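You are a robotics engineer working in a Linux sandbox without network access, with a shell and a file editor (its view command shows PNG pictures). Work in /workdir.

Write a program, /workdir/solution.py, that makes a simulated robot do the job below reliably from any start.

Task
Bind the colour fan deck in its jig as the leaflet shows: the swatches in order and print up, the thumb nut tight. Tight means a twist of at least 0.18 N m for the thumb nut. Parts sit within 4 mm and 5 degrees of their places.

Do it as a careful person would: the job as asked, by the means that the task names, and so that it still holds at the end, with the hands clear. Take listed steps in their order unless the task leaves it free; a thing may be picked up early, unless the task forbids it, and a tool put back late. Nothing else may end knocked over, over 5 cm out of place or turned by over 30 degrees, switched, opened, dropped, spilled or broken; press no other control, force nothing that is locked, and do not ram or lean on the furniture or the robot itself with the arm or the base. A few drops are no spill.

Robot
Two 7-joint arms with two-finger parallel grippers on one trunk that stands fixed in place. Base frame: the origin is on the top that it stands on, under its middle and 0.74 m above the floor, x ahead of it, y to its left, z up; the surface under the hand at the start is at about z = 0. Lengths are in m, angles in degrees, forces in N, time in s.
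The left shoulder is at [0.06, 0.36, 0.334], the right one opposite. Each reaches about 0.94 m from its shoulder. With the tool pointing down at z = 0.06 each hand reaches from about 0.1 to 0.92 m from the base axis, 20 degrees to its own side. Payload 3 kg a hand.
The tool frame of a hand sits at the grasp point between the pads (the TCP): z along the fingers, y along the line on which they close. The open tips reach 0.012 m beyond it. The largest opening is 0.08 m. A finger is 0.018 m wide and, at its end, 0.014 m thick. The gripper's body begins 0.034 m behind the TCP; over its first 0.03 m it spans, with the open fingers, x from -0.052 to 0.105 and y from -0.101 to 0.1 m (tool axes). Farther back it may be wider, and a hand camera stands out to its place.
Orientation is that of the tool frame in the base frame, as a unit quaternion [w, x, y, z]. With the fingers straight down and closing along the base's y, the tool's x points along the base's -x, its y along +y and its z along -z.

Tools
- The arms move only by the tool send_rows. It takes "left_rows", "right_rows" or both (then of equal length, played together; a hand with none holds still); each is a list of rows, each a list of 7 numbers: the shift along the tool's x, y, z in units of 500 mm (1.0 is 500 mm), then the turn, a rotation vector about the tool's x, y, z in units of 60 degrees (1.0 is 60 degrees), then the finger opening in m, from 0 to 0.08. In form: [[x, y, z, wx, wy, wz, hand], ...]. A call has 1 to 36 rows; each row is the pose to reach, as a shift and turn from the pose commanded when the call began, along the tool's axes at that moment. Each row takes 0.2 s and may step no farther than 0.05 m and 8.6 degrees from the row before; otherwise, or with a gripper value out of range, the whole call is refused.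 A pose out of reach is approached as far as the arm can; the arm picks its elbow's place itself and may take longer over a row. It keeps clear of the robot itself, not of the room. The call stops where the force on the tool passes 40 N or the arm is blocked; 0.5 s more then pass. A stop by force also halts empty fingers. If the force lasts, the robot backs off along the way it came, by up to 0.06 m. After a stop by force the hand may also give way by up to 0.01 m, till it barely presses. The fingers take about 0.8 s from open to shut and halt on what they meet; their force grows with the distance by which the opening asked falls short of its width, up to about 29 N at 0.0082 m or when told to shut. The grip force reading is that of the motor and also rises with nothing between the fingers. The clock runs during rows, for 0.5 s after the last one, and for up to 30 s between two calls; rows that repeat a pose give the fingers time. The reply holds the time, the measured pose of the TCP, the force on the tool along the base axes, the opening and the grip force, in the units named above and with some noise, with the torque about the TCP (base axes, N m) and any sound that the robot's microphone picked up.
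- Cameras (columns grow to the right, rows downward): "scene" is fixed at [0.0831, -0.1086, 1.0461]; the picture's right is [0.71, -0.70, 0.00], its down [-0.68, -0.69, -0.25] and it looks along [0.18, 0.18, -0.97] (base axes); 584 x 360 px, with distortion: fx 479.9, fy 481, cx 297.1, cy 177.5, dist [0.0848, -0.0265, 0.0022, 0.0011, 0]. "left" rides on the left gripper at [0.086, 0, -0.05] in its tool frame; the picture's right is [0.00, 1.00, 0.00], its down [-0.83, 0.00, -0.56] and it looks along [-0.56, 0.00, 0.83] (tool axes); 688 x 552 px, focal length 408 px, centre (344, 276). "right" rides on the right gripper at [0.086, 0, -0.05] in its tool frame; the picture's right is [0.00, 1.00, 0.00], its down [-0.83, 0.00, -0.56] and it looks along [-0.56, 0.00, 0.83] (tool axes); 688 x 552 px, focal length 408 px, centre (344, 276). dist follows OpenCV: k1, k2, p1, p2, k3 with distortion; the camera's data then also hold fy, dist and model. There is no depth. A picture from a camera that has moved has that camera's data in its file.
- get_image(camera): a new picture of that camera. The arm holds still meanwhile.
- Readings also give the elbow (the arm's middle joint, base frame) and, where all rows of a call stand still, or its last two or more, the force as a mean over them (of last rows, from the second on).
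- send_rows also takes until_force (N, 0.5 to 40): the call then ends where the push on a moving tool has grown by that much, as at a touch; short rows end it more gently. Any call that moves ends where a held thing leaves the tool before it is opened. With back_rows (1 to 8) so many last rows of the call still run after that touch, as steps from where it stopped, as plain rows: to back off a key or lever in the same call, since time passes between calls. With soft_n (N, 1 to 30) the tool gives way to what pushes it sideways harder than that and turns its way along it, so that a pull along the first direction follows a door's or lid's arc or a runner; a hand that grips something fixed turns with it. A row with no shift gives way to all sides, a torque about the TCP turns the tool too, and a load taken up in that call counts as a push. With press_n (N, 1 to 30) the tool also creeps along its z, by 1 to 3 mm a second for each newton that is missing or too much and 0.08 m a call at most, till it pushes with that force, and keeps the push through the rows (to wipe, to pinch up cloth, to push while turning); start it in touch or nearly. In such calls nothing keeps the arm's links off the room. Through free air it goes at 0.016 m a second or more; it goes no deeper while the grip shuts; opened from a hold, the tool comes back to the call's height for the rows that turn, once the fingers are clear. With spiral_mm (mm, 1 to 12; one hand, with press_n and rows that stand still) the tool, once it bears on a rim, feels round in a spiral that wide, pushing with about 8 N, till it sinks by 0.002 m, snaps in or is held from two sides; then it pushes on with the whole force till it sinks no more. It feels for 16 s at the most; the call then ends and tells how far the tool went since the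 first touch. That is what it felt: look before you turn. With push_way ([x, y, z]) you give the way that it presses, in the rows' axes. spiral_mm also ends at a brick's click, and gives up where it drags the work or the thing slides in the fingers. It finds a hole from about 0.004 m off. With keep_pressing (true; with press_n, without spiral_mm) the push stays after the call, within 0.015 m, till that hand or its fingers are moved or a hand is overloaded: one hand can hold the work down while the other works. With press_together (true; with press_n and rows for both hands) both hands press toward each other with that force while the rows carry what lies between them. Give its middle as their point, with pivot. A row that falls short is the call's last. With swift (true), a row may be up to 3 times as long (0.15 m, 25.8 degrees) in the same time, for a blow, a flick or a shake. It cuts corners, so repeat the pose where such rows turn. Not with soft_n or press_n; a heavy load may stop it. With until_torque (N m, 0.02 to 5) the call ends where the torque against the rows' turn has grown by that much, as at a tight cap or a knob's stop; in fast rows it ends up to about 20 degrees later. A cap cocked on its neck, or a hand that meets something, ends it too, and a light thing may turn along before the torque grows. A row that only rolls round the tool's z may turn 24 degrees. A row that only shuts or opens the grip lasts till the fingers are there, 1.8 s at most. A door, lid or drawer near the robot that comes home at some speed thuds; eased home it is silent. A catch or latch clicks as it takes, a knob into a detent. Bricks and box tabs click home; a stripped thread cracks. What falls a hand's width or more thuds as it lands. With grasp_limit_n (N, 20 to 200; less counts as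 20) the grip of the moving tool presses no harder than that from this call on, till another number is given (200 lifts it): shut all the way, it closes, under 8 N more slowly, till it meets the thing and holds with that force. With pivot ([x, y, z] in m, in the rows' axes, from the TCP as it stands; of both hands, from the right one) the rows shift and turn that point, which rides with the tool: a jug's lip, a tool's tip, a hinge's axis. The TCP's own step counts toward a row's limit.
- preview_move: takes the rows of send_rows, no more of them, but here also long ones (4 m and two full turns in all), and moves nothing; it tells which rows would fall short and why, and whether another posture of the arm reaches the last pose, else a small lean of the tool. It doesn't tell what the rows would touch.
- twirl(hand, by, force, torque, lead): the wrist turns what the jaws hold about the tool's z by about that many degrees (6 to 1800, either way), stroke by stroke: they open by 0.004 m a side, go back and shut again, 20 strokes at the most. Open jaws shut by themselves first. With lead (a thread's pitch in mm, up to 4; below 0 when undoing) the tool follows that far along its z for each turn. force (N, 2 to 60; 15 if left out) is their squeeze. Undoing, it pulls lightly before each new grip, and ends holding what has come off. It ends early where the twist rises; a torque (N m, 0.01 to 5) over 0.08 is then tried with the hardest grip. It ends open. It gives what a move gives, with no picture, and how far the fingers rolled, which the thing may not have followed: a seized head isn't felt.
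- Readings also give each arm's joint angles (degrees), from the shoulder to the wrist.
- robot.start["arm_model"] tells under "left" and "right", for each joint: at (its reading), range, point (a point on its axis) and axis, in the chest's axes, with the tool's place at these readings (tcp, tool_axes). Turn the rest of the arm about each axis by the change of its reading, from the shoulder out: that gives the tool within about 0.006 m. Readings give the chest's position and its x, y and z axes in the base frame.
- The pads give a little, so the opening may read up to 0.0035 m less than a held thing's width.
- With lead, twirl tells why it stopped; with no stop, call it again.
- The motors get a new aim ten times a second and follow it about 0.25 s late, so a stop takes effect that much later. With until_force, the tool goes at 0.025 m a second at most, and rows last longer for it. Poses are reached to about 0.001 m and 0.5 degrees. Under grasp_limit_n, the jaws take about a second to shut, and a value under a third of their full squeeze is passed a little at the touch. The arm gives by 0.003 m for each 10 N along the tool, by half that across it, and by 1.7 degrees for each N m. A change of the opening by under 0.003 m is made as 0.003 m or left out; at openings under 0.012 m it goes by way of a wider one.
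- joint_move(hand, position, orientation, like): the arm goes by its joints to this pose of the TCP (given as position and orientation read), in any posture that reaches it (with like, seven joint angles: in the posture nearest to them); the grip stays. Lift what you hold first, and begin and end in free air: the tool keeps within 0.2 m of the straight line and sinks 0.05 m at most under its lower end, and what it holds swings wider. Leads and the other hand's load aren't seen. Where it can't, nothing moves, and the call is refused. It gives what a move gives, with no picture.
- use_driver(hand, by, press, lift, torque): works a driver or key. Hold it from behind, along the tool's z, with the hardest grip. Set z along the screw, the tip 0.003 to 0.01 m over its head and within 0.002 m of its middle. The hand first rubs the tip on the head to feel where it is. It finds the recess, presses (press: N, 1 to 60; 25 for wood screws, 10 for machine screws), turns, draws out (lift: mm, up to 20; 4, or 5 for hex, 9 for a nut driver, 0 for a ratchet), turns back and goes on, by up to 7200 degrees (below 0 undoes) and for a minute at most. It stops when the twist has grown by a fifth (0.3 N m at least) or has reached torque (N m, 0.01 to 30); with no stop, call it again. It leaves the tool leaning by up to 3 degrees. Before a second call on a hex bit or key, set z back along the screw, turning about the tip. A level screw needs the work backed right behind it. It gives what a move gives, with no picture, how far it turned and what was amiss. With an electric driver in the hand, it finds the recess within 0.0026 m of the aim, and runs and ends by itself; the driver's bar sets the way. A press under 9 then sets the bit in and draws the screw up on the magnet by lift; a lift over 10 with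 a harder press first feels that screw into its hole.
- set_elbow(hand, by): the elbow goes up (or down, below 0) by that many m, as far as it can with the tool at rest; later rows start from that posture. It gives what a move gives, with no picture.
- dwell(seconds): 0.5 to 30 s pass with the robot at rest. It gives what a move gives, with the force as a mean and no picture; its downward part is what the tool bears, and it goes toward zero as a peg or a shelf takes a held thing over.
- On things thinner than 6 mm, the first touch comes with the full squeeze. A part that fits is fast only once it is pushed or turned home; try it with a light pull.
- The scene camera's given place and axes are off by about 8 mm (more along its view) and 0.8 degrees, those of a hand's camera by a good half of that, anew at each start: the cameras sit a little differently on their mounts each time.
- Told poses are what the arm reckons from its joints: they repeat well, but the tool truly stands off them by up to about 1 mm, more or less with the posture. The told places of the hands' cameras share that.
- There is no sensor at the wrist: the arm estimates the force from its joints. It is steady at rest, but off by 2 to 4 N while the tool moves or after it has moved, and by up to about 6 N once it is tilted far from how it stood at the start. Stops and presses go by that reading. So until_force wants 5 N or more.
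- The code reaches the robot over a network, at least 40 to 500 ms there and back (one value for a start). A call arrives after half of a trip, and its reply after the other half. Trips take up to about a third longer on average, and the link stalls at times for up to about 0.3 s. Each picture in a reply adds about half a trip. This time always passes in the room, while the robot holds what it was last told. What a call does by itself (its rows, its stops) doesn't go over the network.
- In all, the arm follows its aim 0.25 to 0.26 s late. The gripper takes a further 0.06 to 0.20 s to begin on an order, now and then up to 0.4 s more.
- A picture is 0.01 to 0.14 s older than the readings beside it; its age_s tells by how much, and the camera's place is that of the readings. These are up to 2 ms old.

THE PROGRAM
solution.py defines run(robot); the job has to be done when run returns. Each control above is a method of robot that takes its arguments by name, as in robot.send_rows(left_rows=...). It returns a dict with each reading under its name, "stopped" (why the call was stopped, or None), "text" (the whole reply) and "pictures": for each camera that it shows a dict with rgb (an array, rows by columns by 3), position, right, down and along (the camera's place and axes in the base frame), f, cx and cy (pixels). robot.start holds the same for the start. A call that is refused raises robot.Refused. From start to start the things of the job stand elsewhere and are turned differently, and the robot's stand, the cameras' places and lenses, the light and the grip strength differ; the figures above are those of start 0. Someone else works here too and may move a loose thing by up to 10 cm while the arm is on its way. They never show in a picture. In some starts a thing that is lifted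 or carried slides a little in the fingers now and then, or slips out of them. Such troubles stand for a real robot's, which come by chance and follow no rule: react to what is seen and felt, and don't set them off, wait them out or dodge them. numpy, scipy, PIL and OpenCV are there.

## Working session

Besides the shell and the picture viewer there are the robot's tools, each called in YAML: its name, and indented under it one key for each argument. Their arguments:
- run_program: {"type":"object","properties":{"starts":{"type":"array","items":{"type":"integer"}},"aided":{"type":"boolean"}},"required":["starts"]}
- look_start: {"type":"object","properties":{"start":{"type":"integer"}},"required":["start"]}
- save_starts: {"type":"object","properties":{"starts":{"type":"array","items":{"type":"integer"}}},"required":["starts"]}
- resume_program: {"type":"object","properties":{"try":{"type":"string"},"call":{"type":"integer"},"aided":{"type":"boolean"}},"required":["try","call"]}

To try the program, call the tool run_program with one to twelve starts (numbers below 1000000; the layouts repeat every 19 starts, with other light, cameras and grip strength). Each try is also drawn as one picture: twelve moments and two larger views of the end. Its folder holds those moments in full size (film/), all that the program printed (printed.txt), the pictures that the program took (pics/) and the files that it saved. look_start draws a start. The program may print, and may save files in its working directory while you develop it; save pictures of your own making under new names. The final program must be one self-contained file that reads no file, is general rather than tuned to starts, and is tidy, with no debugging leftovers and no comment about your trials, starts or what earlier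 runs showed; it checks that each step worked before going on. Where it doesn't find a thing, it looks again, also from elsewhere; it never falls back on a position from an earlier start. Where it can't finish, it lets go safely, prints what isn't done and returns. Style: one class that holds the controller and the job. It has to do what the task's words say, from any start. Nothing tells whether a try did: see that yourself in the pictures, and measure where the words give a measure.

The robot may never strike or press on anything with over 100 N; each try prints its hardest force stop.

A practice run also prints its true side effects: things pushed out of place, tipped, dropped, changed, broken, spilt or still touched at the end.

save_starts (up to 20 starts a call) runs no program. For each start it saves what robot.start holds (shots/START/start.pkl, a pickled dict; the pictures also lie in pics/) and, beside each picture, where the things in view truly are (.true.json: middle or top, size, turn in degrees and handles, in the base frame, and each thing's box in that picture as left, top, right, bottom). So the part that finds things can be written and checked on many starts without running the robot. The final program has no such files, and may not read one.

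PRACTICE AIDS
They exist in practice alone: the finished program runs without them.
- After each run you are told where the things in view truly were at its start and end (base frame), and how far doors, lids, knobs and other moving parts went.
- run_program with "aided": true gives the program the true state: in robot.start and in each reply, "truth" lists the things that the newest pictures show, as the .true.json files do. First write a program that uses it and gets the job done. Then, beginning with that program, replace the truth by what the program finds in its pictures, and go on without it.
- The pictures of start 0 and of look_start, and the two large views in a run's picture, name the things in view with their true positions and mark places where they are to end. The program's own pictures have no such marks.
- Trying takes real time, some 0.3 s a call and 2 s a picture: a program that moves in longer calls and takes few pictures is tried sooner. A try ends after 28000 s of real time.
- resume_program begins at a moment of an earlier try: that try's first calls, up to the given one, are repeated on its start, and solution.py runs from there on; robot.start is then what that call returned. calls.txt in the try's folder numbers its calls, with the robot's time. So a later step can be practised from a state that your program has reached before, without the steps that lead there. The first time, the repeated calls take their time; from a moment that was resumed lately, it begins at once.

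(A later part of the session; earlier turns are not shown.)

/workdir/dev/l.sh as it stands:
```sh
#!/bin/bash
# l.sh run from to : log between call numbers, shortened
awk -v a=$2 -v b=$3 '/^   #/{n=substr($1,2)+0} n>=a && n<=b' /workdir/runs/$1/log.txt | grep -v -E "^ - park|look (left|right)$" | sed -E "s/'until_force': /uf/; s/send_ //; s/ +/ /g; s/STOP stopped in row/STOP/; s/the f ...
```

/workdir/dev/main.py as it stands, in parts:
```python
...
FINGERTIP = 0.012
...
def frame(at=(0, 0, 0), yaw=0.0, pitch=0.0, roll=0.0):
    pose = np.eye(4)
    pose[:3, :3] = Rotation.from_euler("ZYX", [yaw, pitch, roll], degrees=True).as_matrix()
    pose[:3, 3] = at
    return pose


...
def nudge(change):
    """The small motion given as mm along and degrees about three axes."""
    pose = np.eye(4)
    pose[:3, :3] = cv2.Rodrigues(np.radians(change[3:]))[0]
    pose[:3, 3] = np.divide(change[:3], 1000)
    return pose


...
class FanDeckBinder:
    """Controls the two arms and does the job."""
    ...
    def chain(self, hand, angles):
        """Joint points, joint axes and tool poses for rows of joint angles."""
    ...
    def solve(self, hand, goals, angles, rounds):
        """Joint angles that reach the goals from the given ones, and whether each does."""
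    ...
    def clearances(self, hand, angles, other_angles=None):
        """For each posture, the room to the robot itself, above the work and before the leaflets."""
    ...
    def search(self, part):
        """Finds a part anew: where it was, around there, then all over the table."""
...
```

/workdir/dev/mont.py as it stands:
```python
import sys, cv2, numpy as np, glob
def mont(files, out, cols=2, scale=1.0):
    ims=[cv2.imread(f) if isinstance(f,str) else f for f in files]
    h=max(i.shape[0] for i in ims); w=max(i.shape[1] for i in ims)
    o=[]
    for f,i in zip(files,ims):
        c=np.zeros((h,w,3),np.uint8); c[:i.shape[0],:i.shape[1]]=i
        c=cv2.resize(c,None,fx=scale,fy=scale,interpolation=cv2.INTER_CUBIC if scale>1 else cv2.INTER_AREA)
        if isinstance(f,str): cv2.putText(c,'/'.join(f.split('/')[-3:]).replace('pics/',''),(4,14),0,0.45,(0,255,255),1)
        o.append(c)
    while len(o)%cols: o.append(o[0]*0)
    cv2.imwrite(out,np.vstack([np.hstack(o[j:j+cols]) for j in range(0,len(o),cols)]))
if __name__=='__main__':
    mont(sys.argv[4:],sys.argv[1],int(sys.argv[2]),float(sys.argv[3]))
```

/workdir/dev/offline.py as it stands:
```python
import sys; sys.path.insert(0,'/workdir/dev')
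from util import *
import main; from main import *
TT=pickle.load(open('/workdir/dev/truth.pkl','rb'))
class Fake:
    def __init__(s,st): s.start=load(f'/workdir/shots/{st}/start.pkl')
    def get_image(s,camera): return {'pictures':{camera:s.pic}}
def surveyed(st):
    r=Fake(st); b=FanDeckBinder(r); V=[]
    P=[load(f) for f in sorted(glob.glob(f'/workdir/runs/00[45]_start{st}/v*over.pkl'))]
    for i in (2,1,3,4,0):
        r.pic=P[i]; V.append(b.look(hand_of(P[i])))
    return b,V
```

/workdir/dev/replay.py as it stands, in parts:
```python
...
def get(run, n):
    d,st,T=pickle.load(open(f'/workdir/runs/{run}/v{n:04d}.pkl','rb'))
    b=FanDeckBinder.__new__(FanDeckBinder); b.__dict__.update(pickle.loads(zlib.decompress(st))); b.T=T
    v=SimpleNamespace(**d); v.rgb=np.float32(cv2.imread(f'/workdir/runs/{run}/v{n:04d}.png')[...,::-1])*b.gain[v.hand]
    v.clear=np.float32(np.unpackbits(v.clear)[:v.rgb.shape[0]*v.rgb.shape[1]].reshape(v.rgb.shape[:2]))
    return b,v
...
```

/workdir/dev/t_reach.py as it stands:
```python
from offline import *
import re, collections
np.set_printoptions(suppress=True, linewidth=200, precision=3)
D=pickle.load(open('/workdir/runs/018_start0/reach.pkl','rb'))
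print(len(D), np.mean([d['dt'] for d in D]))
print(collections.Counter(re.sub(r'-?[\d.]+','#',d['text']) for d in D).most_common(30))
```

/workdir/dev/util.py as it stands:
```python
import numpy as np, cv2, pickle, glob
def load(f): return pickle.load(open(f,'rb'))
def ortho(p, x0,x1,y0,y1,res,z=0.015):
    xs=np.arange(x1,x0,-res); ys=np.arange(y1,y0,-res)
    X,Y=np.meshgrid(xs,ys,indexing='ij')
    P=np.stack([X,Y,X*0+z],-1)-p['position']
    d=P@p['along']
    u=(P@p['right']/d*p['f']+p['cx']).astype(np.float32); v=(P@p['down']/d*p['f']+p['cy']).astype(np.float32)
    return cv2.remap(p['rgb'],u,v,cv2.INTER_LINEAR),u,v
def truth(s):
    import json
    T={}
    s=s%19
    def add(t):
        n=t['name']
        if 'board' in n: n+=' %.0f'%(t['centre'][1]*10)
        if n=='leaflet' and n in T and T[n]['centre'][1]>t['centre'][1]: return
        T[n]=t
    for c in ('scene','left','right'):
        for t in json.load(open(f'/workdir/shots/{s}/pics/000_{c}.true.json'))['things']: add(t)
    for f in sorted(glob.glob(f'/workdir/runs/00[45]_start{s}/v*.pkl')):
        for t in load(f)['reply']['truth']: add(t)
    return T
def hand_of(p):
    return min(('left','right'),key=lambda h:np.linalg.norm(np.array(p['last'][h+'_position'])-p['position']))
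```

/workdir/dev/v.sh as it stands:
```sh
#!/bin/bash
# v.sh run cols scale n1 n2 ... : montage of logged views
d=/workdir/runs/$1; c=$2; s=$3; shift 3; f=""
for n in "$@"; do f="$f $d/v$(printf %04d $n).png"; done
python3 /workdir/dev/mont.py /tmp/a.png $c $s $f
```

```bash
cd /workdir/dev; cat >> t_reach.py <<'EOF'
b=FanDeckBinder(Fake(0)); b.frontier[:]=.5
R=[]
for i,d in enumerate(D):
    m=re.search(r'short: row 2 \(row 2: (.*?); short by ([\d.]+) m and ([\d.]+)',d['text'])
    if not m: continue
    s=float(m.group(2)); u=(d['a']-d['e'])[:3,3]/0.24
    stop=frame(u*s)@d['e']
    q=d['q'][None]; t0=b.chain('left',q)[2][0]
    for A,B in ((t0,d['a']),(d['a'],stop)):
        st=inv(A)@B; rv=Rotation.from_matrix(st[:3,:3]).as_rotvec(degrees=True)
        for f in np.linspace(0,1,8)[1:]:
            q,ok=b.solve('left',(A@nudge(np.r_[st[:3,3]*1000,rv]*f))[None],q,5)
    c=b.clearances('left',q,d['other'])[0,0]
    R.append(dict(q=q[0],other=d['other'],why=m.group(1),stop=stop,ok=ok[0],u=u,own=i>=160))
    rel=(np.degrees(np.arctan2(*(stop[:3,:3].T@-u)[1::-1])))
    lean=np.degrees(np.arcsin(-stop[2,0]))
    R[-1].update(r=.06+s,rel=rel,lean=lean,c=c,foot=d['e'][:2,3]-.06*u[:2])
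pickle.dump(R,open('reach.pkl','wb'))
for r in sorted(R,key=lambda r:(round(r['foot'][1],2),r['stop'][2,3],r['rel'])):
    if abs(r['lean'])<1 and r['foot'][1]<0.1: print(r['foot'].round(2),'z%.3f'%r['stop'][2,3],'rel %4d'%r['rel'],'bear %3d'%np.degrees(np.arctan2(r['u'][1],r['u'][0])),'r %.3f'%r['r'],'model %.3f'%r['c'],r['why'][-10:])
EOF
python3 t_reach.py | tail -n +3
```

```text
[ 0.06 -0.36] z0.012 rel -148 bear   1 r 0.154 model -0.034 bot's body
[ 0.06 -0.36] z0.012 rel  -84 bear  59 r 0.207 model 0.017 bot's body
[ 0.06 -0.36] z0.012 rel  -50 bear   4 r 0.192 model -0.023  other arm
[ 0.06 -0.36] z0.012 rel   81 bear  50 r 0.205 model 0.016 bot's body
[ 0.06 -0.36] z0.012 rel   98 bear  -3 r 0.202 model 0.013 bot's body
[ 0.06 -0.36] z0.012 rel  125 bear  12 r 0.184 model 0.015 bot's body
[ 0.06 -0.36] z0.012 rel  127 bear  10 r 0.182 model 0.011 bot's body
[ 0.06 -0.36] z0.012 rel  128 bear  27 r 0.183 model 0.007 bot's body
[ 0.06 -0.36] z0.024 rel -162 bear  52 r 0.159 model 0.001 bot's body
[ 0.06 -0.36] z0.024 rel -115 bear  59 r 0.197 model 0.001 bot's body
[ 0.06 -0.36] z0.024 rel  -63 bear  55 r 0.196 model 0.012 bot's body
[ 0.06 -0.36] z0.024 rel  -41 bear  46 r 0.173 model -0.002 bot's body
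[ 0.06 -0.36] z0.024 rel  -13 bear  46 r 0.213 model 0.003 bot's body
[ 0.06 -0.36] z0.024 rel   -8 bear  21 r 0.213 model 0.005 bot's body
[ 0.06 -0.36] z0.024 rel   35 bear  40 r 0.184 model 0.015 bot's body
[ 0.06 -0.36] z0.024 rel   54 bear  36 r 0.189 model 0.020 bot's body
[ 0.06 -0.36] z0.024 rel  167 bear  19 r 0.158 model -0.016  other arm
[ 0.06 -0.36] z0.024 rel  179 bear  -2 r 0.153 model -0.023 bot's body
[ 0.06 -0.36] z0.060 rel -175 bear   9 r 0.156 model -0.018 bot's body
[ 0.06 -0.36] z0.060 rel -167 bear  57 r 0.159 model 0.006  other arm
[ 0.06 -0.36] z0.060 rel -145 bear  19 r 0.154 model -0.001 bot's body
[ 0.06 -0.36] z0.060 rel -108 bear  15 r 0.201 model 0.007 bot's body
[ 0.06 -0.36] z0.060 rel  -89 bear  47 r 0.209 model 0.012 bot's body
[ 0.06 -0.36] z0.060 rel  -70 bear  25 r 0.201 model -0.007 bot's body
[ 0.06 -0.36] z0.060 rel   28 bear  -3 r 0.192 model -0.016 bot's body
[ 0.06 -0.36] z0.060 rel   40 bear  -4 r 0.192 model -0.020  other arm
[ 0.06 -0.36] z0.060 rel   76 bear  46 r 0.206 model 0.019 bot's body
[ 0.06 -0.36] z0.060 rel   88 bear  49 r 0.206 model 0.016 bot's body
[ 0.06 -0.36] z0.060 rel  106 bear  40 r 0.204 model 0.019 bot's body
[ 0.06 -0.36] z0.060 rel  140 bear  29 r 0.168 model 0.005  other arm
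[ 0.06 -0.36] z0.118 rel -158 bear   3 r 0.168 model -0.031  other arm
[ 0.06 -0.36] z0.118 rel  -87 bear   5 r 0.180 model -0.018  other arm
[ 0.06 -0.36] z0.118 rel  -48 bear  35 r 0.156 model -0.003 bot's body
[ 0.06 -0.36] z0.118 rel  -45 bear  35 r 0.154 model -0.005 bot's body
[ 0.06 -0.36] z0.118 rel  -42 bear  51 r 0.165 model 0.009  other arm
[ 0.06 -0.36] z0.118 rel   44 bear   2 r 0.223 model -0.010  other arm
[ 0.06 -0.36] z0.118 rel   92 bear   0 r 0.204 model 0.015  other arm
[ 0.06 -0.36] z0.118 rel   93 bear  46 r 0.171 model -0.004  other arm
[ 0.06 -0.36] z0.170 rel -176 bear  -4 r 0.180 model -0.010  other arm
[ 0.06 -0.36] z0.170 rel -163 bear  37 r 0.144 model 0.000  other arm
[ 0.06 -0.36] z0.170 rel -114 bear  47 r 0.177 model 0.013  other arm
[ 0.06 -0.36] z0.170 rel -111 bear  -4 r 0.180 model -0.008  other arm
[ 0.06 -0.36] z0.170 rel  -58 bear  57 r 0.170 model 0.009  other arm
[ 0.06 -0.36] z0.170 rel  -25 bear  16 r 0.144 model -0.027  other arm
[ 0.06 -0.36] z0.170 rel  -12 bear  42 r 0.167 model -0.010  other arm
[ 0.06 -0.36] z0.170 rel    6 bear  27 r 0.192 model 0.012  other arm
[ 0.06 -0.36] z0.170 rel   10 bear  58 r 0.173 model -0.005  other arm
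[ 0.06 -0.36] z0.170 rel   12 bear   1 r 0.180 model -0.010  other arm
[ 0.06 -0.36] z0.170 rel   20 bear  29 r 0.153 model -0.016  other arm
[ 0.06 -0.36] z0.170 rel   76 bear  30 r 0.168 model -0.004  other arm
[ 0.06 -0.36] z0.170 rel   79 bear  31 r 0.168 model -0.005  other arm
[ 0.06 -0.36] z0.170 rel   96 bear  -2 r 0.180 model -0.001  other arm
[ 0.06 -0.36] z0.170 rel  122 bear  14 r 0.156 model -0.013  other arm
[ 0.06 -0.36] z0.170 rel  146 bear  46 r 0.156 model 0.006  other arm
[ 0.06 -0.36] z0.170 rel  170 bear  39 r 0.144 model -0.003  other arm
[-0.01  0.  ] z0.012 rel  -69 bear  23 r 0.153 model -0.059 bot's body
[-0.01 -0.  ] z0.012 rel  -52 bear -15 r 0.144 model 0.018  shoulder)
[-0.01  0.  ] z0.024 rel -164 bear   0 r 0.099 model -0.002 bot's body
[-0.01  0.  ] z0.024 rel -153 bear  -4 r 0.096 model -0.001  shoulder)
[-0.01 -0.  ] z0.024 rel -112 bear  -8 r 0.135 model -0.013 bot's body
[-0.01  0.  ] z0.024 rel  -65 bear  30 r 0.177 model 0.028 bot's body
[-0.01  0.  ] z0.024 rel  -17 bear -29 r 0.144 model -0.074 bot's body
[-0.01  0.  ] z0.024 rel   -8 bear  17 r 0.152 model -0.012 bot's body
[-0.01  0.  ] z0.024 rel   65 bear -17 r 0.168 model -0.035 bot's body
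[-0.01  0.  ] z0.024 rel   86 bear   6 r 0.165 model -0.051 bot's body
[-0.01  0.  ] z0.060 rel   46 bear  14 r 0.129 model -0.033 bot's body
[-0.01  0.  ] z0.170 rel  -79 bear  25 r 0.103 model -0.053 bot's body
```

```bash
cd /workdir/dev; cat > t_reach2.py <<'EOF'
from offline import *
np.set_printoptions(suppress=True, linewidth=200, precision=3)
R=[r for r in pickle.load(open('reach.pkl','rb')) if 'meet' in r['why'] and r['ok']]
b=FanDeckBinder(Fake(0)); b.frontier[:]=.5
Q=np.array([r['q'] for r in R]); O=R[0]['other']
names='sh_off sh_r up_r fore_r wr_off wr_r fl_r hand_y hand_z hand_r cam_x cam_z cam_r back_r back_z foot_r foot_h col_r pole_r pole_x pole_foot'.split()
p0=np.array([.065,.065,.06,.06,.06,.055,.048,.075,-.06,.03,.086,-.056,.025,.052,-.09,.10,.14,.066,.04,-.01,.06])
def balls(hand,angles,P):
    points, axes, tools = b.chain(hand, angles)
    shoulder, upper, elbow, wrist = (points[:, i] for i in (0, 2, 3, 4))
    forearm = wrist + axes[:, 4] * ((elbow - wrist) * axes[:, 4]).sum(1, keepdims=True)
    B = [(shoulder + side * axes[:, 1], P.sh_r) for side in (-P.sh_off, P.sh_off)]
    B += [(shoulder + part * (upper - shoulder), P.up_r) for part in (0.4, 0.7)]
    B += [(elbow + side * axes[:, 3], 0.065) for side in (-0.05, 0.05)]
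    B += [(forearm + part * (wrist - forearm), P.fore_r) for part in (0.25, 0.5, 0.75)]
    B += [(wrist + side * axes[:, 5], P.wr_r) for side in (-P.wr_off, P.wr_off)]
    on = [((0, 0, z), P.fl_r) for z in (-0.13, -0.18, -0.23)]
    on += [((0, y*P.hand_y, P.hand_z), P.hand_r) for y in (-1,-.33,.33,1)]
    on += [((P.cam_x, 0, P.cam_z), P.cam_r), ((0,0,P.back_z),P.back_r),((0, 0, 0), FINGERTIP)]
    B += [(tools[:, :3, :3] @ np.array(at) + tools[:, :3, 3], radius) for at, radius in on]
    return np.stack([x[0] for x in B], 1), np.array([x[1] for x in B])
def room(p,detail=False):
    P=SimpleNamespace(**dict(zip(names,p)))
    m,r=balls('left',Q,P); x,y,z=np.moveaxis(m,2,0); out={}
    def cyl(cx,cy,rad,top): 
        d=np.hypot(x-cx,y-cy)-rad
        return np.where(z>top,np.hypot(np.maximum(d,0),z-top),d)-r
    out['pole']=cyl(P.pole_x,0,P.pole_r,2); out['polefoot']=cyl(P.pole_x,0,P.pole_foot,.06)
    for s in (1,-1):
        out['foot%d'%s]=np.where(np.arange(len(r))>=7,cyl(.06,s*.36,P.foot_r,P.foot_h),9); out['col%d'%s]=np.where(np.arange(len(r))>=7,cyl(.06,s*.36,P.col_r,.334),9)
    c,s=balls('right',O[None],P); out['other']=(norm(m[:,:,None]-c[:,None],axis=3)-s).min(2)-r
    out['self']=np.where(np.arange(len(r))>=9,(norm(m[:,:,None]-m[:,None,:3],axis=3)-r[:3]).min(2)-r,9)
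    A=np.stack(list(out.values()),1)
    if detail: return [(list(out)[i],j) for i,j in (np.unravel_index(a.argmin(),a.shape) for a in A)]
    return A.min((1,2))
from scipy.optimize import least_squares
w=np.array([0.4 if r['own'] else 1 for r in R])
def res(p):
    e=room(p); return np.r_[np.where(e>0,2*e,e)*w/.004,(p-p0)/.012]
s=least_squares(res,p0,loss='soft_l1',diff_step=1e-2)
print(dict(zip(names,s.x.round(3).tolist()))); e=room(s.x); print(np.percentile(e,[0,5,25,50,75,95,100])); det=room(s.x,True)
for r,x,d in zip(R,e,det):
    if abs(x)>.008: print(r['foot'].round(2),'z%.3f'%r['stop'][2,3],'rel %4d'%r['rel'],'lean %d'%round(r['lean']),'bear %3d'%np.degrees(np.arctan2(r['u'][1],r['u'][0])),'r %.3f'%r['r'],'e %.3f'%x,r['why'][-9:],d[0],int(d[1]))
EOF
python3 t_reach2.py
```

```text
{'sh_off': 0.071, 'sh_r': 0.095, 'up_r': 0.06, 'fore_r': 0.041, 'wr_off': 0.042, 'wr_r': 0.028, 'fl_r': 0.024, 'hand_y': 0.077, 'hand_z': -0.06, 'hand_r': 0.022, 'cam_x': 0.095, 'cam_z': -0.067, 'cam_r': 0.012, 'back_r': 0.049, 'back_z': -0.082, 'foot_r': 0.11, 'foot_h': 0.159, 'col_r': 0.073, 'pole_r': 0.023, 'pole_x': 0.009, 'pole_foot': 0.092}
[-0.04  -0.019 -0.005 -0.001  0.001  0.009  0.021]
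[ 0.06 -0.36] z0.170 rel  -25 lean 0 bear  16 r 0.144 e -0.018 other arm other 9
[ 0.06 -0.36] z0.060 rel   46 lean -10 bear   2 r 0.186 e 0.010 other arm pole 4
[ 0.06 -0.36] z0.170 rel    6 lean 0 bear  27 r 0.192 e 0.014 other arm col-1 18
[ 0.06 -0.36] z0.118 rel  -89 lean -20 bear  40 r 0.214 e 0.010 other arm foot-1 14
[ 0.06 -0.36] z0.024 rel -125 lean -35 bear  20 r 0.228 e -0.012 other arm pole 4
[ 0.06 -0.36] z0.170 rel -116 lean -20 bear  30 r 0.168 e -0.014 other arm other 9
[ 0.06 -0.36] z0.012 rel  -50 lean 0 bear   4 r 0.192 e -0.008 other arm pole 4
[ 0.06 -0.36] z0.118 rel -148 lean -10 bear  10 r 0.192 e -0.009 other arm other 9
[ 0.06 -0.36] z0.024 rel -123 lean -35 bear  56 r 0.225 e 0.010 other arm pole 4
[ 0.06 -0.36] z0.118 rel -158 lean 0 bear   3 r 0.168 e -0.017 other arm other 9
[ 0.06 -0.36] z0.170 rel  132 lean 10 bear  31 r 0.119 e -0.014 other arm other 9
[ 0.06 -0.36] z0.060 rel -176 lean -10 bear   2 r 0.168 e -0.018 ot's body pole 4
[ 0.06 -0.36] z0.170 rel -149 lean -20 bear   1 r 0.252 e -0.010 other arm pole 4
[ 0.06 -0.36] z0.012 rel -148 lean 0 bear   1 r 0.154 e -0.019 ot's body pole 4
[ 0.06 -0.36] z0.024 rel  162 lean -10 bear  21 r 0.171 e -0.012 ot's body pole 4
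[ 0.06 -0.36] z0.060 rel  156 lean -35 bear  -2 r 0.215 e -0.038 other arm pole 4
[ 0.06 -0.36] z0.060 rel  173 lean -10 bear  -6 r 0.166 e -0.016 ot's body pole 4
[ 0.06 -0.36] z0.170 rel   20 lean 0 bear  29 r 0.153 e -0.011 other arm col-1 18
[ 0.06 -0.36] z0.012 rel  132 lean 10 bear   2 r 0.155 e -0.010 other arm foot-1 17
[ 0.06 -0.36] z0.170 rel   96 lean 0 bear  -2 r 0.180 e 0.009 other arm col-1 17
[0.06 0.36] z0.012 rel  168 lean -10 bear -51 r 0.191 e 0.018 ot's body foot1 19
[-0.01  0.  ] z0.060 rel   53 lean -10 bear   7 r 0.107 e -0.016 ot's body polefoot 20
[0.06 0.36] z0.170 rel  130 lean 0 bear  15 r 0.273 e 0.009 ot's body self 9
[0.06 0.36] z0.170 rel  151 lean 0 bear  -1 r 0.286 e 0.021 ot's body self 9
[0.06 0.36] z0.024 rel -101 lean -20 bear -44 r 0.224 e 0.012 ot's body foot1 14
[-0.01  0.  ] z0.060 rel -128 lean -35 bear -18 r 0.156 e -0.028 ot's body pole 9
[-0.01 -0.  ] z0.024 rel -173 lean -10 bear -20 r 0.110 e -0.012 ot's body polefoot 20
[-0.01  0.  ] z0.012 rel -173 lean -20 bear   8 r 0.133 e -0.020 ot's body polefoot 19
[-0.01  0.  ] z0.118 rel  -29 lean 10 bear -19 r 0.063 e -0.040 ot's body pole 19
[-0.01  0.  ] z0.012 rel  -93 lean 10 bear -19 r 0.158 e -0.011 ot's body polefoot 14
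[-0.01  0.  ] z0.024 rel  -17 lean 0 bear -29 r 0.144 e -0.038 ot's body pole 8
[-0.01  0.  ] z0.170 rel  -79 lean 0 bear  25 r 0.103 e -0.035 ot's body pole 14
[-0.01 -0.  ] z0.170 rel  -88 lean 10 bear -11 r 0.105 e -0.036 ot's body pole 14
[-0.01  0.  ] z0.012 rel  -69 lean 0 bear  23 r 0.153 e -0.010 ot's body polefoot 14
[-0.01  0.  ] z0.060 rel   58 lean -20 bear  -6 r 0.106 e -0.012 ot's body polefoot 20
[-0.01  0.  ] z0.024 rel   -8 lean 0 bear  17 r 0.152 e 0.010 ot's body pole 18
[-0.01  0.  ] z0.060 rel  -48 lean -20 bear   8 r 0.096 e -0.012 ot's body polefoot 20
[-0.01  0.  ] z0.170 rel   18 lean 10 bear  27 r 0.083 e -0.020 ot's body pole 19
```

```bash
cd /workdir; python3 dev/mont.py /tmp/a.png 2 1 start0/pics/000_scene.png runs/018_start0/film/$(ls runs/018_start0/film | sed -n 3p) runs/017_start1/v0004.png runs/017_start3/film/$(ls runs/017_start3/film | sed -n 5p)
```

```text
(no output)
```

View /tmp/a.png

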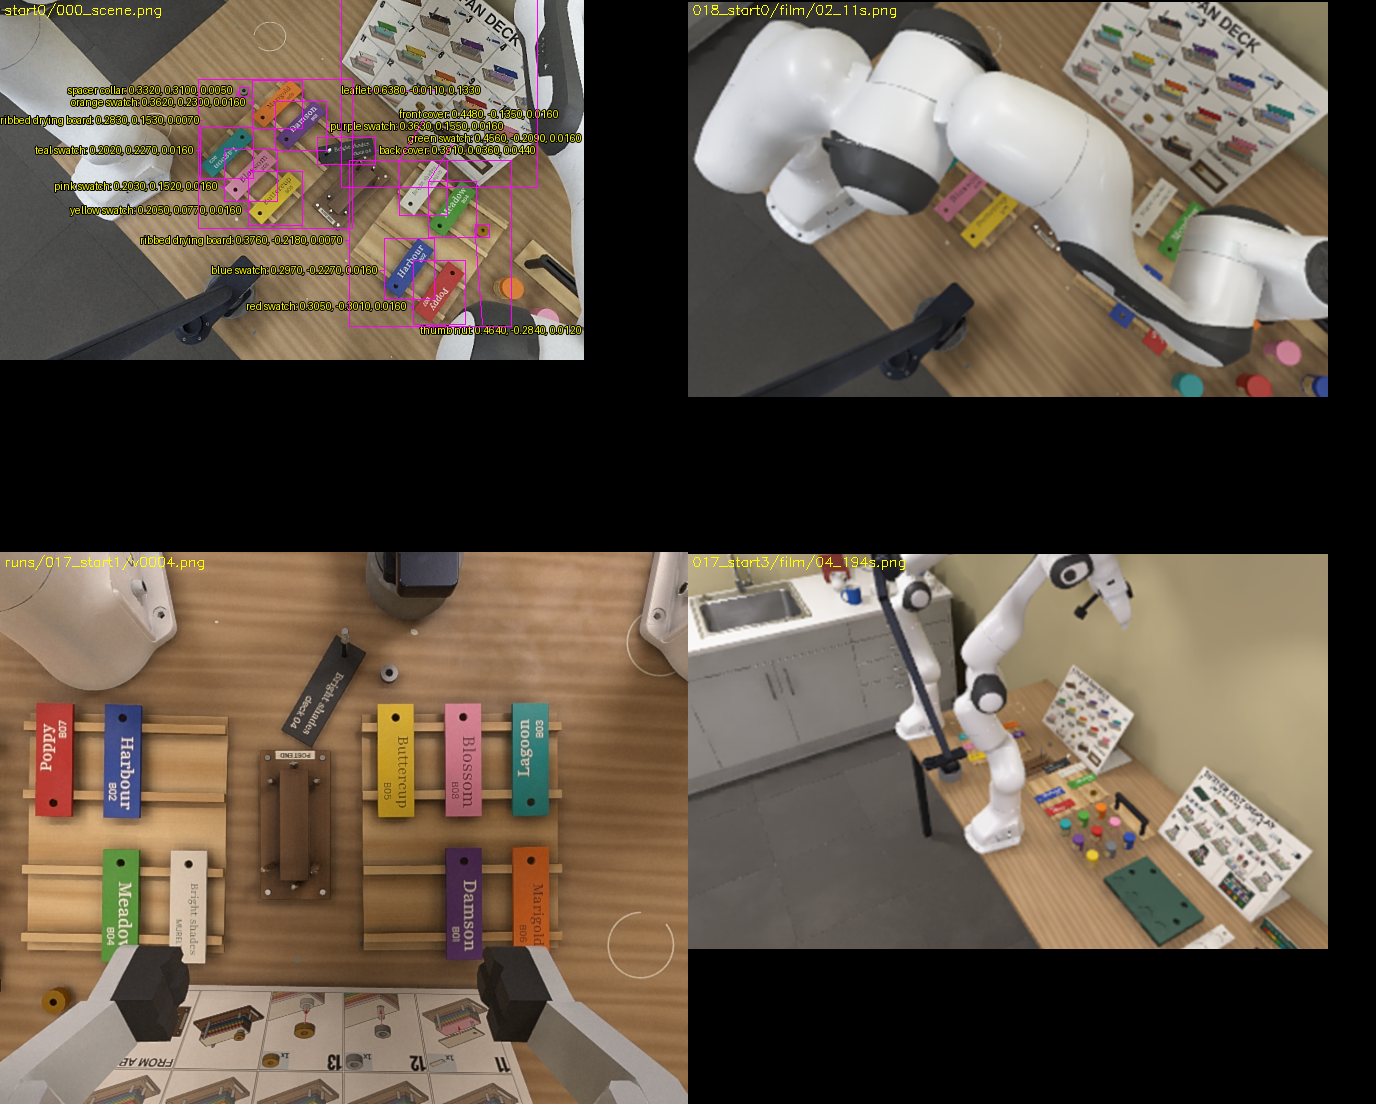

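```bash
cd /workdir/dev; sed -i "s/out\['pole'\]=cyl(P.pole_x,0,P.pole_r,2); out\['polefoot'\]=cyl(P.pole_x,0,P.pole_foot,.06)/out['pole']=cyl(0.02-.24*z,0,.035,2); out['polefoot']=cyl(P.pole_x,0,P.pole_foot,P.pole_r+.09)/" t_reach2.py; python3 t_reach2.py
```

```text
{'sh_off': 0.067, 'sh_r': 0.076, 'up_r': 0.06, 'fore_r': 0.07, 'wr_off': 0.064, 'wr_r': 0.039, 'fl_r': 0.045, 'hand_y': 0.076, 'hand_z': -0.074, 'hand_r': 0.029, 'cam_x': 0.096, 'cam_z': -0.066, 'cam_r': 0.015, 'back_r': 0.053, 'back_z': -0.077, 'foot_r': 0.105, 'foot_h': 0.169, 'col_r': 0.064, 'pole_r': 0.025, 'pole_x': -0.007, 'pole_foot': 0.061}
[-0.05  -0.019 -0.005 -0.002  0.001  0.012  0.024]
[ 0.06 -0.36] z0.170 rel  -25 lean 0 bear  16 r 0.144 e -0.026 other arm other 9
[ 0.06 -0.36] z0.060 rel   46 lean -10 bear   2 r 0.186 e 0.018 other arm other 9
[ 0.06 -0.36] z0.118 rel   44 lean 0 bear   2 r 0.223 e 0.017 other arm other 9
[ 0.06 -0.36] z0.170 rel    6 lean 0 bear  27 r 0.192 e 0.014 other arm other 9
[ 0.06 -0.36] z0.060 rel   40 lean 0 bear  -4 r 0.192 e 0.011 other arm other 9
[ 0.06 -0.36] z0.170 rel   12 lean 0 bear   1 r 0.180 e -0.009 other arm other 9
[ 0.06 -0.36] z0.170 rel  -38 lean -10 bear   7 r 0.132 e -0.013 other arm other 9
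[ 0.06 -0.36] z0.118 rel  -87 lean 0 bear   5 r 0.180 e -0.017 other arm other 9
[ 0.06 -0.36] z0.170 rel -114 lean -35 bear  57 r 0.180 e -0.009 other arm other 9
[ 0.06 -0.36] z0.118 rel  -89 lean -20 bear  40 r 0.214 e 0.011 other arm foot-1 14
[ 0.06 -0.36] z0.170 rel -116 lean -20 bear  30 r 0.168 e -0.023 other arm other 9
[ 0.06 -0.36] z0.118 rel -148 lean -10 bear  10 r 0.192 e -0.020 other arm other 9
[ 0.06 -0.36] z0.170 rel -140 lean -35 bear   9 r 0.300 e 0.019 other arm other 9
[ 0.06 -0.36] z0.118 rel -158 lean 0 bear   3 r 0.168 e -0.030 other arm other 9
[ 0.06 -0.36] z0.118 rel  129 lean -20 bear  14 r 0.183 e -0.009 other arm foot-1 17
[ 0.06 -0.36] z0.170 rel  149 lean -10 bear -10 r 0.204 e -0.013 other arm other 9
[ 0.06 -0.36] z0.170 rel  132 lean 10 bear  31 r 0.119 e -0.018 other arm other 9
[ 0.06 -0.36] z0.060 rel -176 lean -10 bear   2 r 0.168 e -0.012 ot's body other 9
[ 0.06 -0.36] z0.060 rel -175 lean 0 bear   9 r 0.156 e -0.013 ot's body other 9
[ 0.06 -0.36] z0.170 rel -176 lean 0 bear  -4 r 0.180 e -0.008 other arm other 9
[ 0.06 -0.36] z0.060 rel  156 lean -35 bear  -2 r 0.215 e -0.008 other arm col-1 13
[ 0.06 -0.36] z0.060 rel  173 lean -10 bear  -6 r 0.166 e -0.010 ot's body other 9
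[ 0.06 -0.36] z0.170 rel  122 lean 0 bear  14 r 0.156 e -0.012 other arm other 9
[ 0.06 -0.36] z0.012 rel  132 lean 10 bear   2 r 0.155 e -0.010 other arm foot-1 17
[ 0.06 -0.36] z0.118 rel   35 lean 10 bear  24 r 0.180 e -0.009 other arm foot-1 18
[0.06 0.36] z0.012 rel  168 lean -10 bear -51 r 0.191 e 0.014 ot's body foot1 12
[-0.01  0.  ] z0.024 rel   65 lean 0 bear -17 r 0.168 e 0.010 ot's body polefoot 17
[-0.01  0.  ] z0.060 rel   78 lean 10 bear   0 r 0.191 e 0.008 ot's body pole 6
[-0.01 -0.  ] z0.024 rel   58 lean 10 bear   5 r 0.192 e 0.024 ot's body pole 9
[-0.01  0.  ] z0.060 rel   81 lean -10 bear  -4 r 0.132 e -0.012 ot's body polefoot 17
[0.06 0.36] z0.170 rel  151 lean 0 bear  -1 r 0.286 e 0.020 ot's body self 9
[0.06 0.36] z0.024 rel -101 lean -20 bear -44 r 0.224 e 0.010 ot's body foot1 14
[-0.01 -0.  ] z0.170 rel -145 lean -35 bear  14 r 0.139 e 0.013 ot's body pole 9
[-0.01  0.  ] z0.060 rel -128 lean -35 bear -18 r 0.156 e -0.021 ot's body pole 9
[-0.01 -0.  ] z0.024 rel -173 lean -10 bear -20 r 0.110 e -0.050 ot's body pole 9
[-0.01  0.  ] z0.012 rel -173 lean -20 bear   8 r 0.133 e -0.014 ot's body polefoot 11
[-0.01  0.  ] z0.118 rel  -29 lean 10 bear -19 r 0.063 e -0.020 ot's body pole 19
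[-0.01  0.  ] z0.012 rel  -93 lean 10 bear -19 r 0.158 e -0.009 ot's body polefoot 14
[-0.01  0.  ] z0.024 rel  -17 lean 0 bear -29 r 0.144 e -0.020 ot's body polefoot 18
[-0.01  0.  ] z0.012 rel  -69 lean 0 bear  23 r 0.153 e -0.008 ot's body polefoot 14
[-0.01  0.  ] z0.024 rel   -8 lean 0 bear  17 r 0.152 e -0.020 ot's body polefoot 18
[-0.01  0.  ] z0.170 rel   18 lean 10 bear  27 r 0.083 e -0.009 ot's body pole 9
[-0.01  0.  ] z0.024 rel  -65 lean 0 bear  30 r 0.177 e 0.018 ot's body polefoot 14
```

```bash
cd /workdir/dev; sed -i "s/pole_x pole_foot'/pole_x pole_foot wr2 wr_r2 f3'/; s/.04,-.01,.06\])/.04,-.01,.06,.02,.05,.05])/; s/B += \[(wrist + side \* axes\[:, 5\], P.wr_r) for side in (-P.wr_off, P.wr_off)\]/B += [(wrist -P.wr_off * axes[:, 5], P.wr_r),(wrist +P.wr2 * axes[:, 5], P.wr_r2)]/; s/(forearm + part \* (wrist - forearm), P.fore_r)/(forearm + part * (wrist - forearm) - (part>.6)*P.f3*axes[:,5], P.fore_r)/" t_reach2.py; python3 t_reach2.py | head -24
```

```text
{'sh_off': 0.062, 'sh_r': 0.079, 'up_r': 0.06, 'fore_r': 0.019, 'wr_off': 0.049, 'wr_r': 0.041, 'fl_r': 0.044, 'hand_y': 0.078, 'hand_z': -0.067, 'hand_r': 0.033, 'cam_x': 0.097, 'cam_z': -0.067, 'cam_r': 0.02, 'back_r': 0.059, 'back_z': -0.079, 'foot_r': 0.1, 'foot_h': 0.159, 'col_r': 0.062, 'pole_r': 0.038, 'pole_x': -0.012, 'pole_foot': 0.056, 'wr2': 0.02, 'wr_r2': 0.05, 'f3': 0.101}
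[-0.045 -0.015 -0.005 -0.002  0.001  0.012  0.027]
[ 0.06 -0.36] z0.170 rel  -25 lean 0 bear  16 r 0.144 e -0.015 other arm other 9
[ 0.06 -0.36] z0.060 rel   28 lean 0 bear  -3 r 0.192 e -0.022 ot's body other 8
[ 0.06 -0.36] z0.118 rel   44 lean 0 bear   2 r 0.223 e 0.008 other arm other 8
[ 0.06 -0.36] z0.170 rel    6 lean 0 bear  27 r 0.192 e 0.015 other arm col-1 18
[ 0.06 -0.36] z0.060 rel   40 lean 0 bear  -4 r 0.192 e -0.027 other arm other 8
[ 0.06 -0.36] z0.118 rel  -89 lean -20 bear  40 r 0.214 e 0.011 other arm foot-1 14
[ 0.06 -0.36] z0.170 rel -116 lean -20 bear  30 r 0.168 e -0.014 other arm other 9
[ 0.06 -0.36] z0.012 rel  -60 lean 10 bear  -3 r 0.216 e 0.012 ot's body foot-1 14
[ 0.06 -0.36] z0.118 rel -148 lean -10 bear  10 r 0.192 e -0.009 other arm other 9
[ 0.06 -0.36] z0.012 rel -123 lean -35 bear  48 r 0.225 e 0.008 ot's body foot-1 14
[ 0.06 -0.36] z0.024 rel -123 lean -35 bear  56 r 0.225 e 0.008 other arm foot-1 14
[ 0.06 -0.36] z0.118 rel -158 lean 0 bear   3 r 0.168 e -0.018 other arm other 9
[ 0.06 -0.36] z0.024 rel  179 lean 0 bear  -2 r 0.153 e -0.016 ot's body other 8
[ 0.06 -0.36] z0.170 rel  132 lean 10 bear  31 r 0.119 e -0.010 other arm other 9
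[ 0.06 -0.36] z0.170 rel -149 lean -20 bear   1 r 0.252 e -0.008 other arm other 8
[ 0.06 -0.36] z0.012 rel -148 lean 0 bear   1 r 0.154 e -0.013 ot's body other 8
[ 0.06 -0.36] z0.060 rel  173 lean -10 bear  -6 r 0.166 e -0.012 ot's body other 8
[ 0.06 -0.36] z0.170 rel   20 lean 0 bear  29 r 0.153 e -0.010 other arm col-1 18
[ 0.06 -0.36] z0.012 rel  132 lean 10 bear   2 r 0.155 e -0.010 other arm foot-1 17
[ 0.06 -0.36] z0.170 rel   96 lean 0 bear  -2 r 0.180 e 0.008 other arm col-1 17
[0.06 0.36] z0.012 rel  168 lean -10 bear -51 r 0.191 e 0.018 ot's body foot1 19
[-0.01  0.  ] z0.024 rel   65 lean 0 bear -17 r 0.168 e 0.016 ot's body polefoot 17
```

```bash
cd /workdir/dev; ./v.sh 017_start1 2 1 213 221; python3 -c "
from replay import *
for n in (213,221):
    b,v=get('017_start1',n); print(b.T['blue swatch'])"; ./l.sh 017_start1 226 240 200
```

```text
{'name': 'blue swatch', 'centre': [0.214, -0.32, 0.016], 'size': [0.04, 0.125, 0.004], 'yaw': -91.0, 'tilt': 0, 'foot_top_z': [0.014, 0.018]}
{'name': 'blue swatch', 'centre': [0.372, 0.058, 0.103], 'size': [0.04, 0.125, 0.004], 'yaw': 91.0, 'tilt': 23, 'foot_top_z': [0.077, 0.129]}
 #226 342s joint l at [362.3 469.7 834.4] F [-1.7, -2.5, -1.4] op 0.0522 g 0 
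 #227 345s joint r at [365.1 65. 184.1] F [1.2, -1.0, -0.6] op 0.0799 g 0 
 #228 346s r at [365.4 65. 184.5] F [1.2, -1.0, -0.8] op 0.0799 g 0 
 #230 349s joint r at [365. 53. 184.1] F [-0.2, -1.1, -0.8] op 0.0799 g 0 
 #231 350s r at [365. 52.9 184. ] F [-0.3, -1.2, -0.8] op 0.0799 g 0 
 fit blue v[229, 232] [323.9 56.5 17.4 | 0.7 -0.1 0.5] share 1.00 moved 2.1 mm 0.9 deg T [ 0.4 0.1 -0.5]
 grasp left [47.0 0.0 5.0 | 180.0 0.0 180.0] slot None
 #233 355s joint r at [ 363.6 -469.8 834.9] F [0.7, -2.6, -0.6] op 0.0799 g 0 
 #234 358s joint l at [599.4 244.7 489.2] F [0.5, -2.3, -1.4] op 0.0522 g 0 
 #235 361s joint l at [371.2 57.7 117.1] F [2.3, -1.2, 1.4] op 0.0522 g 0 
 - grip left blue call 236
 #237 363s l at [371.5 57.6 117.4] F [2.4, -1.3, 1.5] op 0.0481 g 0 
 fit blue v[238] [419.3 58.6 18.3 | -179.3 0.3 -0.3] share 1.00 moved 1.3 mm 0.3 deg T [0.8 1. 0. ]
 #239 367s l {uf8} at [372.2 58.5 43.4] F [-0.8, -1.9, 2.5] op 0.0481 g 0 
 fit blue v[240] [419.1 58.2 17.8 | -179.3 -0.2 0.1] share 1.00 moved 0.7 mm 0.7 deg T [0.6 0.6 0. ]
 fit blue v[238, 240] [419.2 58.3 18.0 | -179.3 -0.2 0.4] share 0.96 moved 0.5 mm 0.9 deg T [0.7 0.7 0.1]
```

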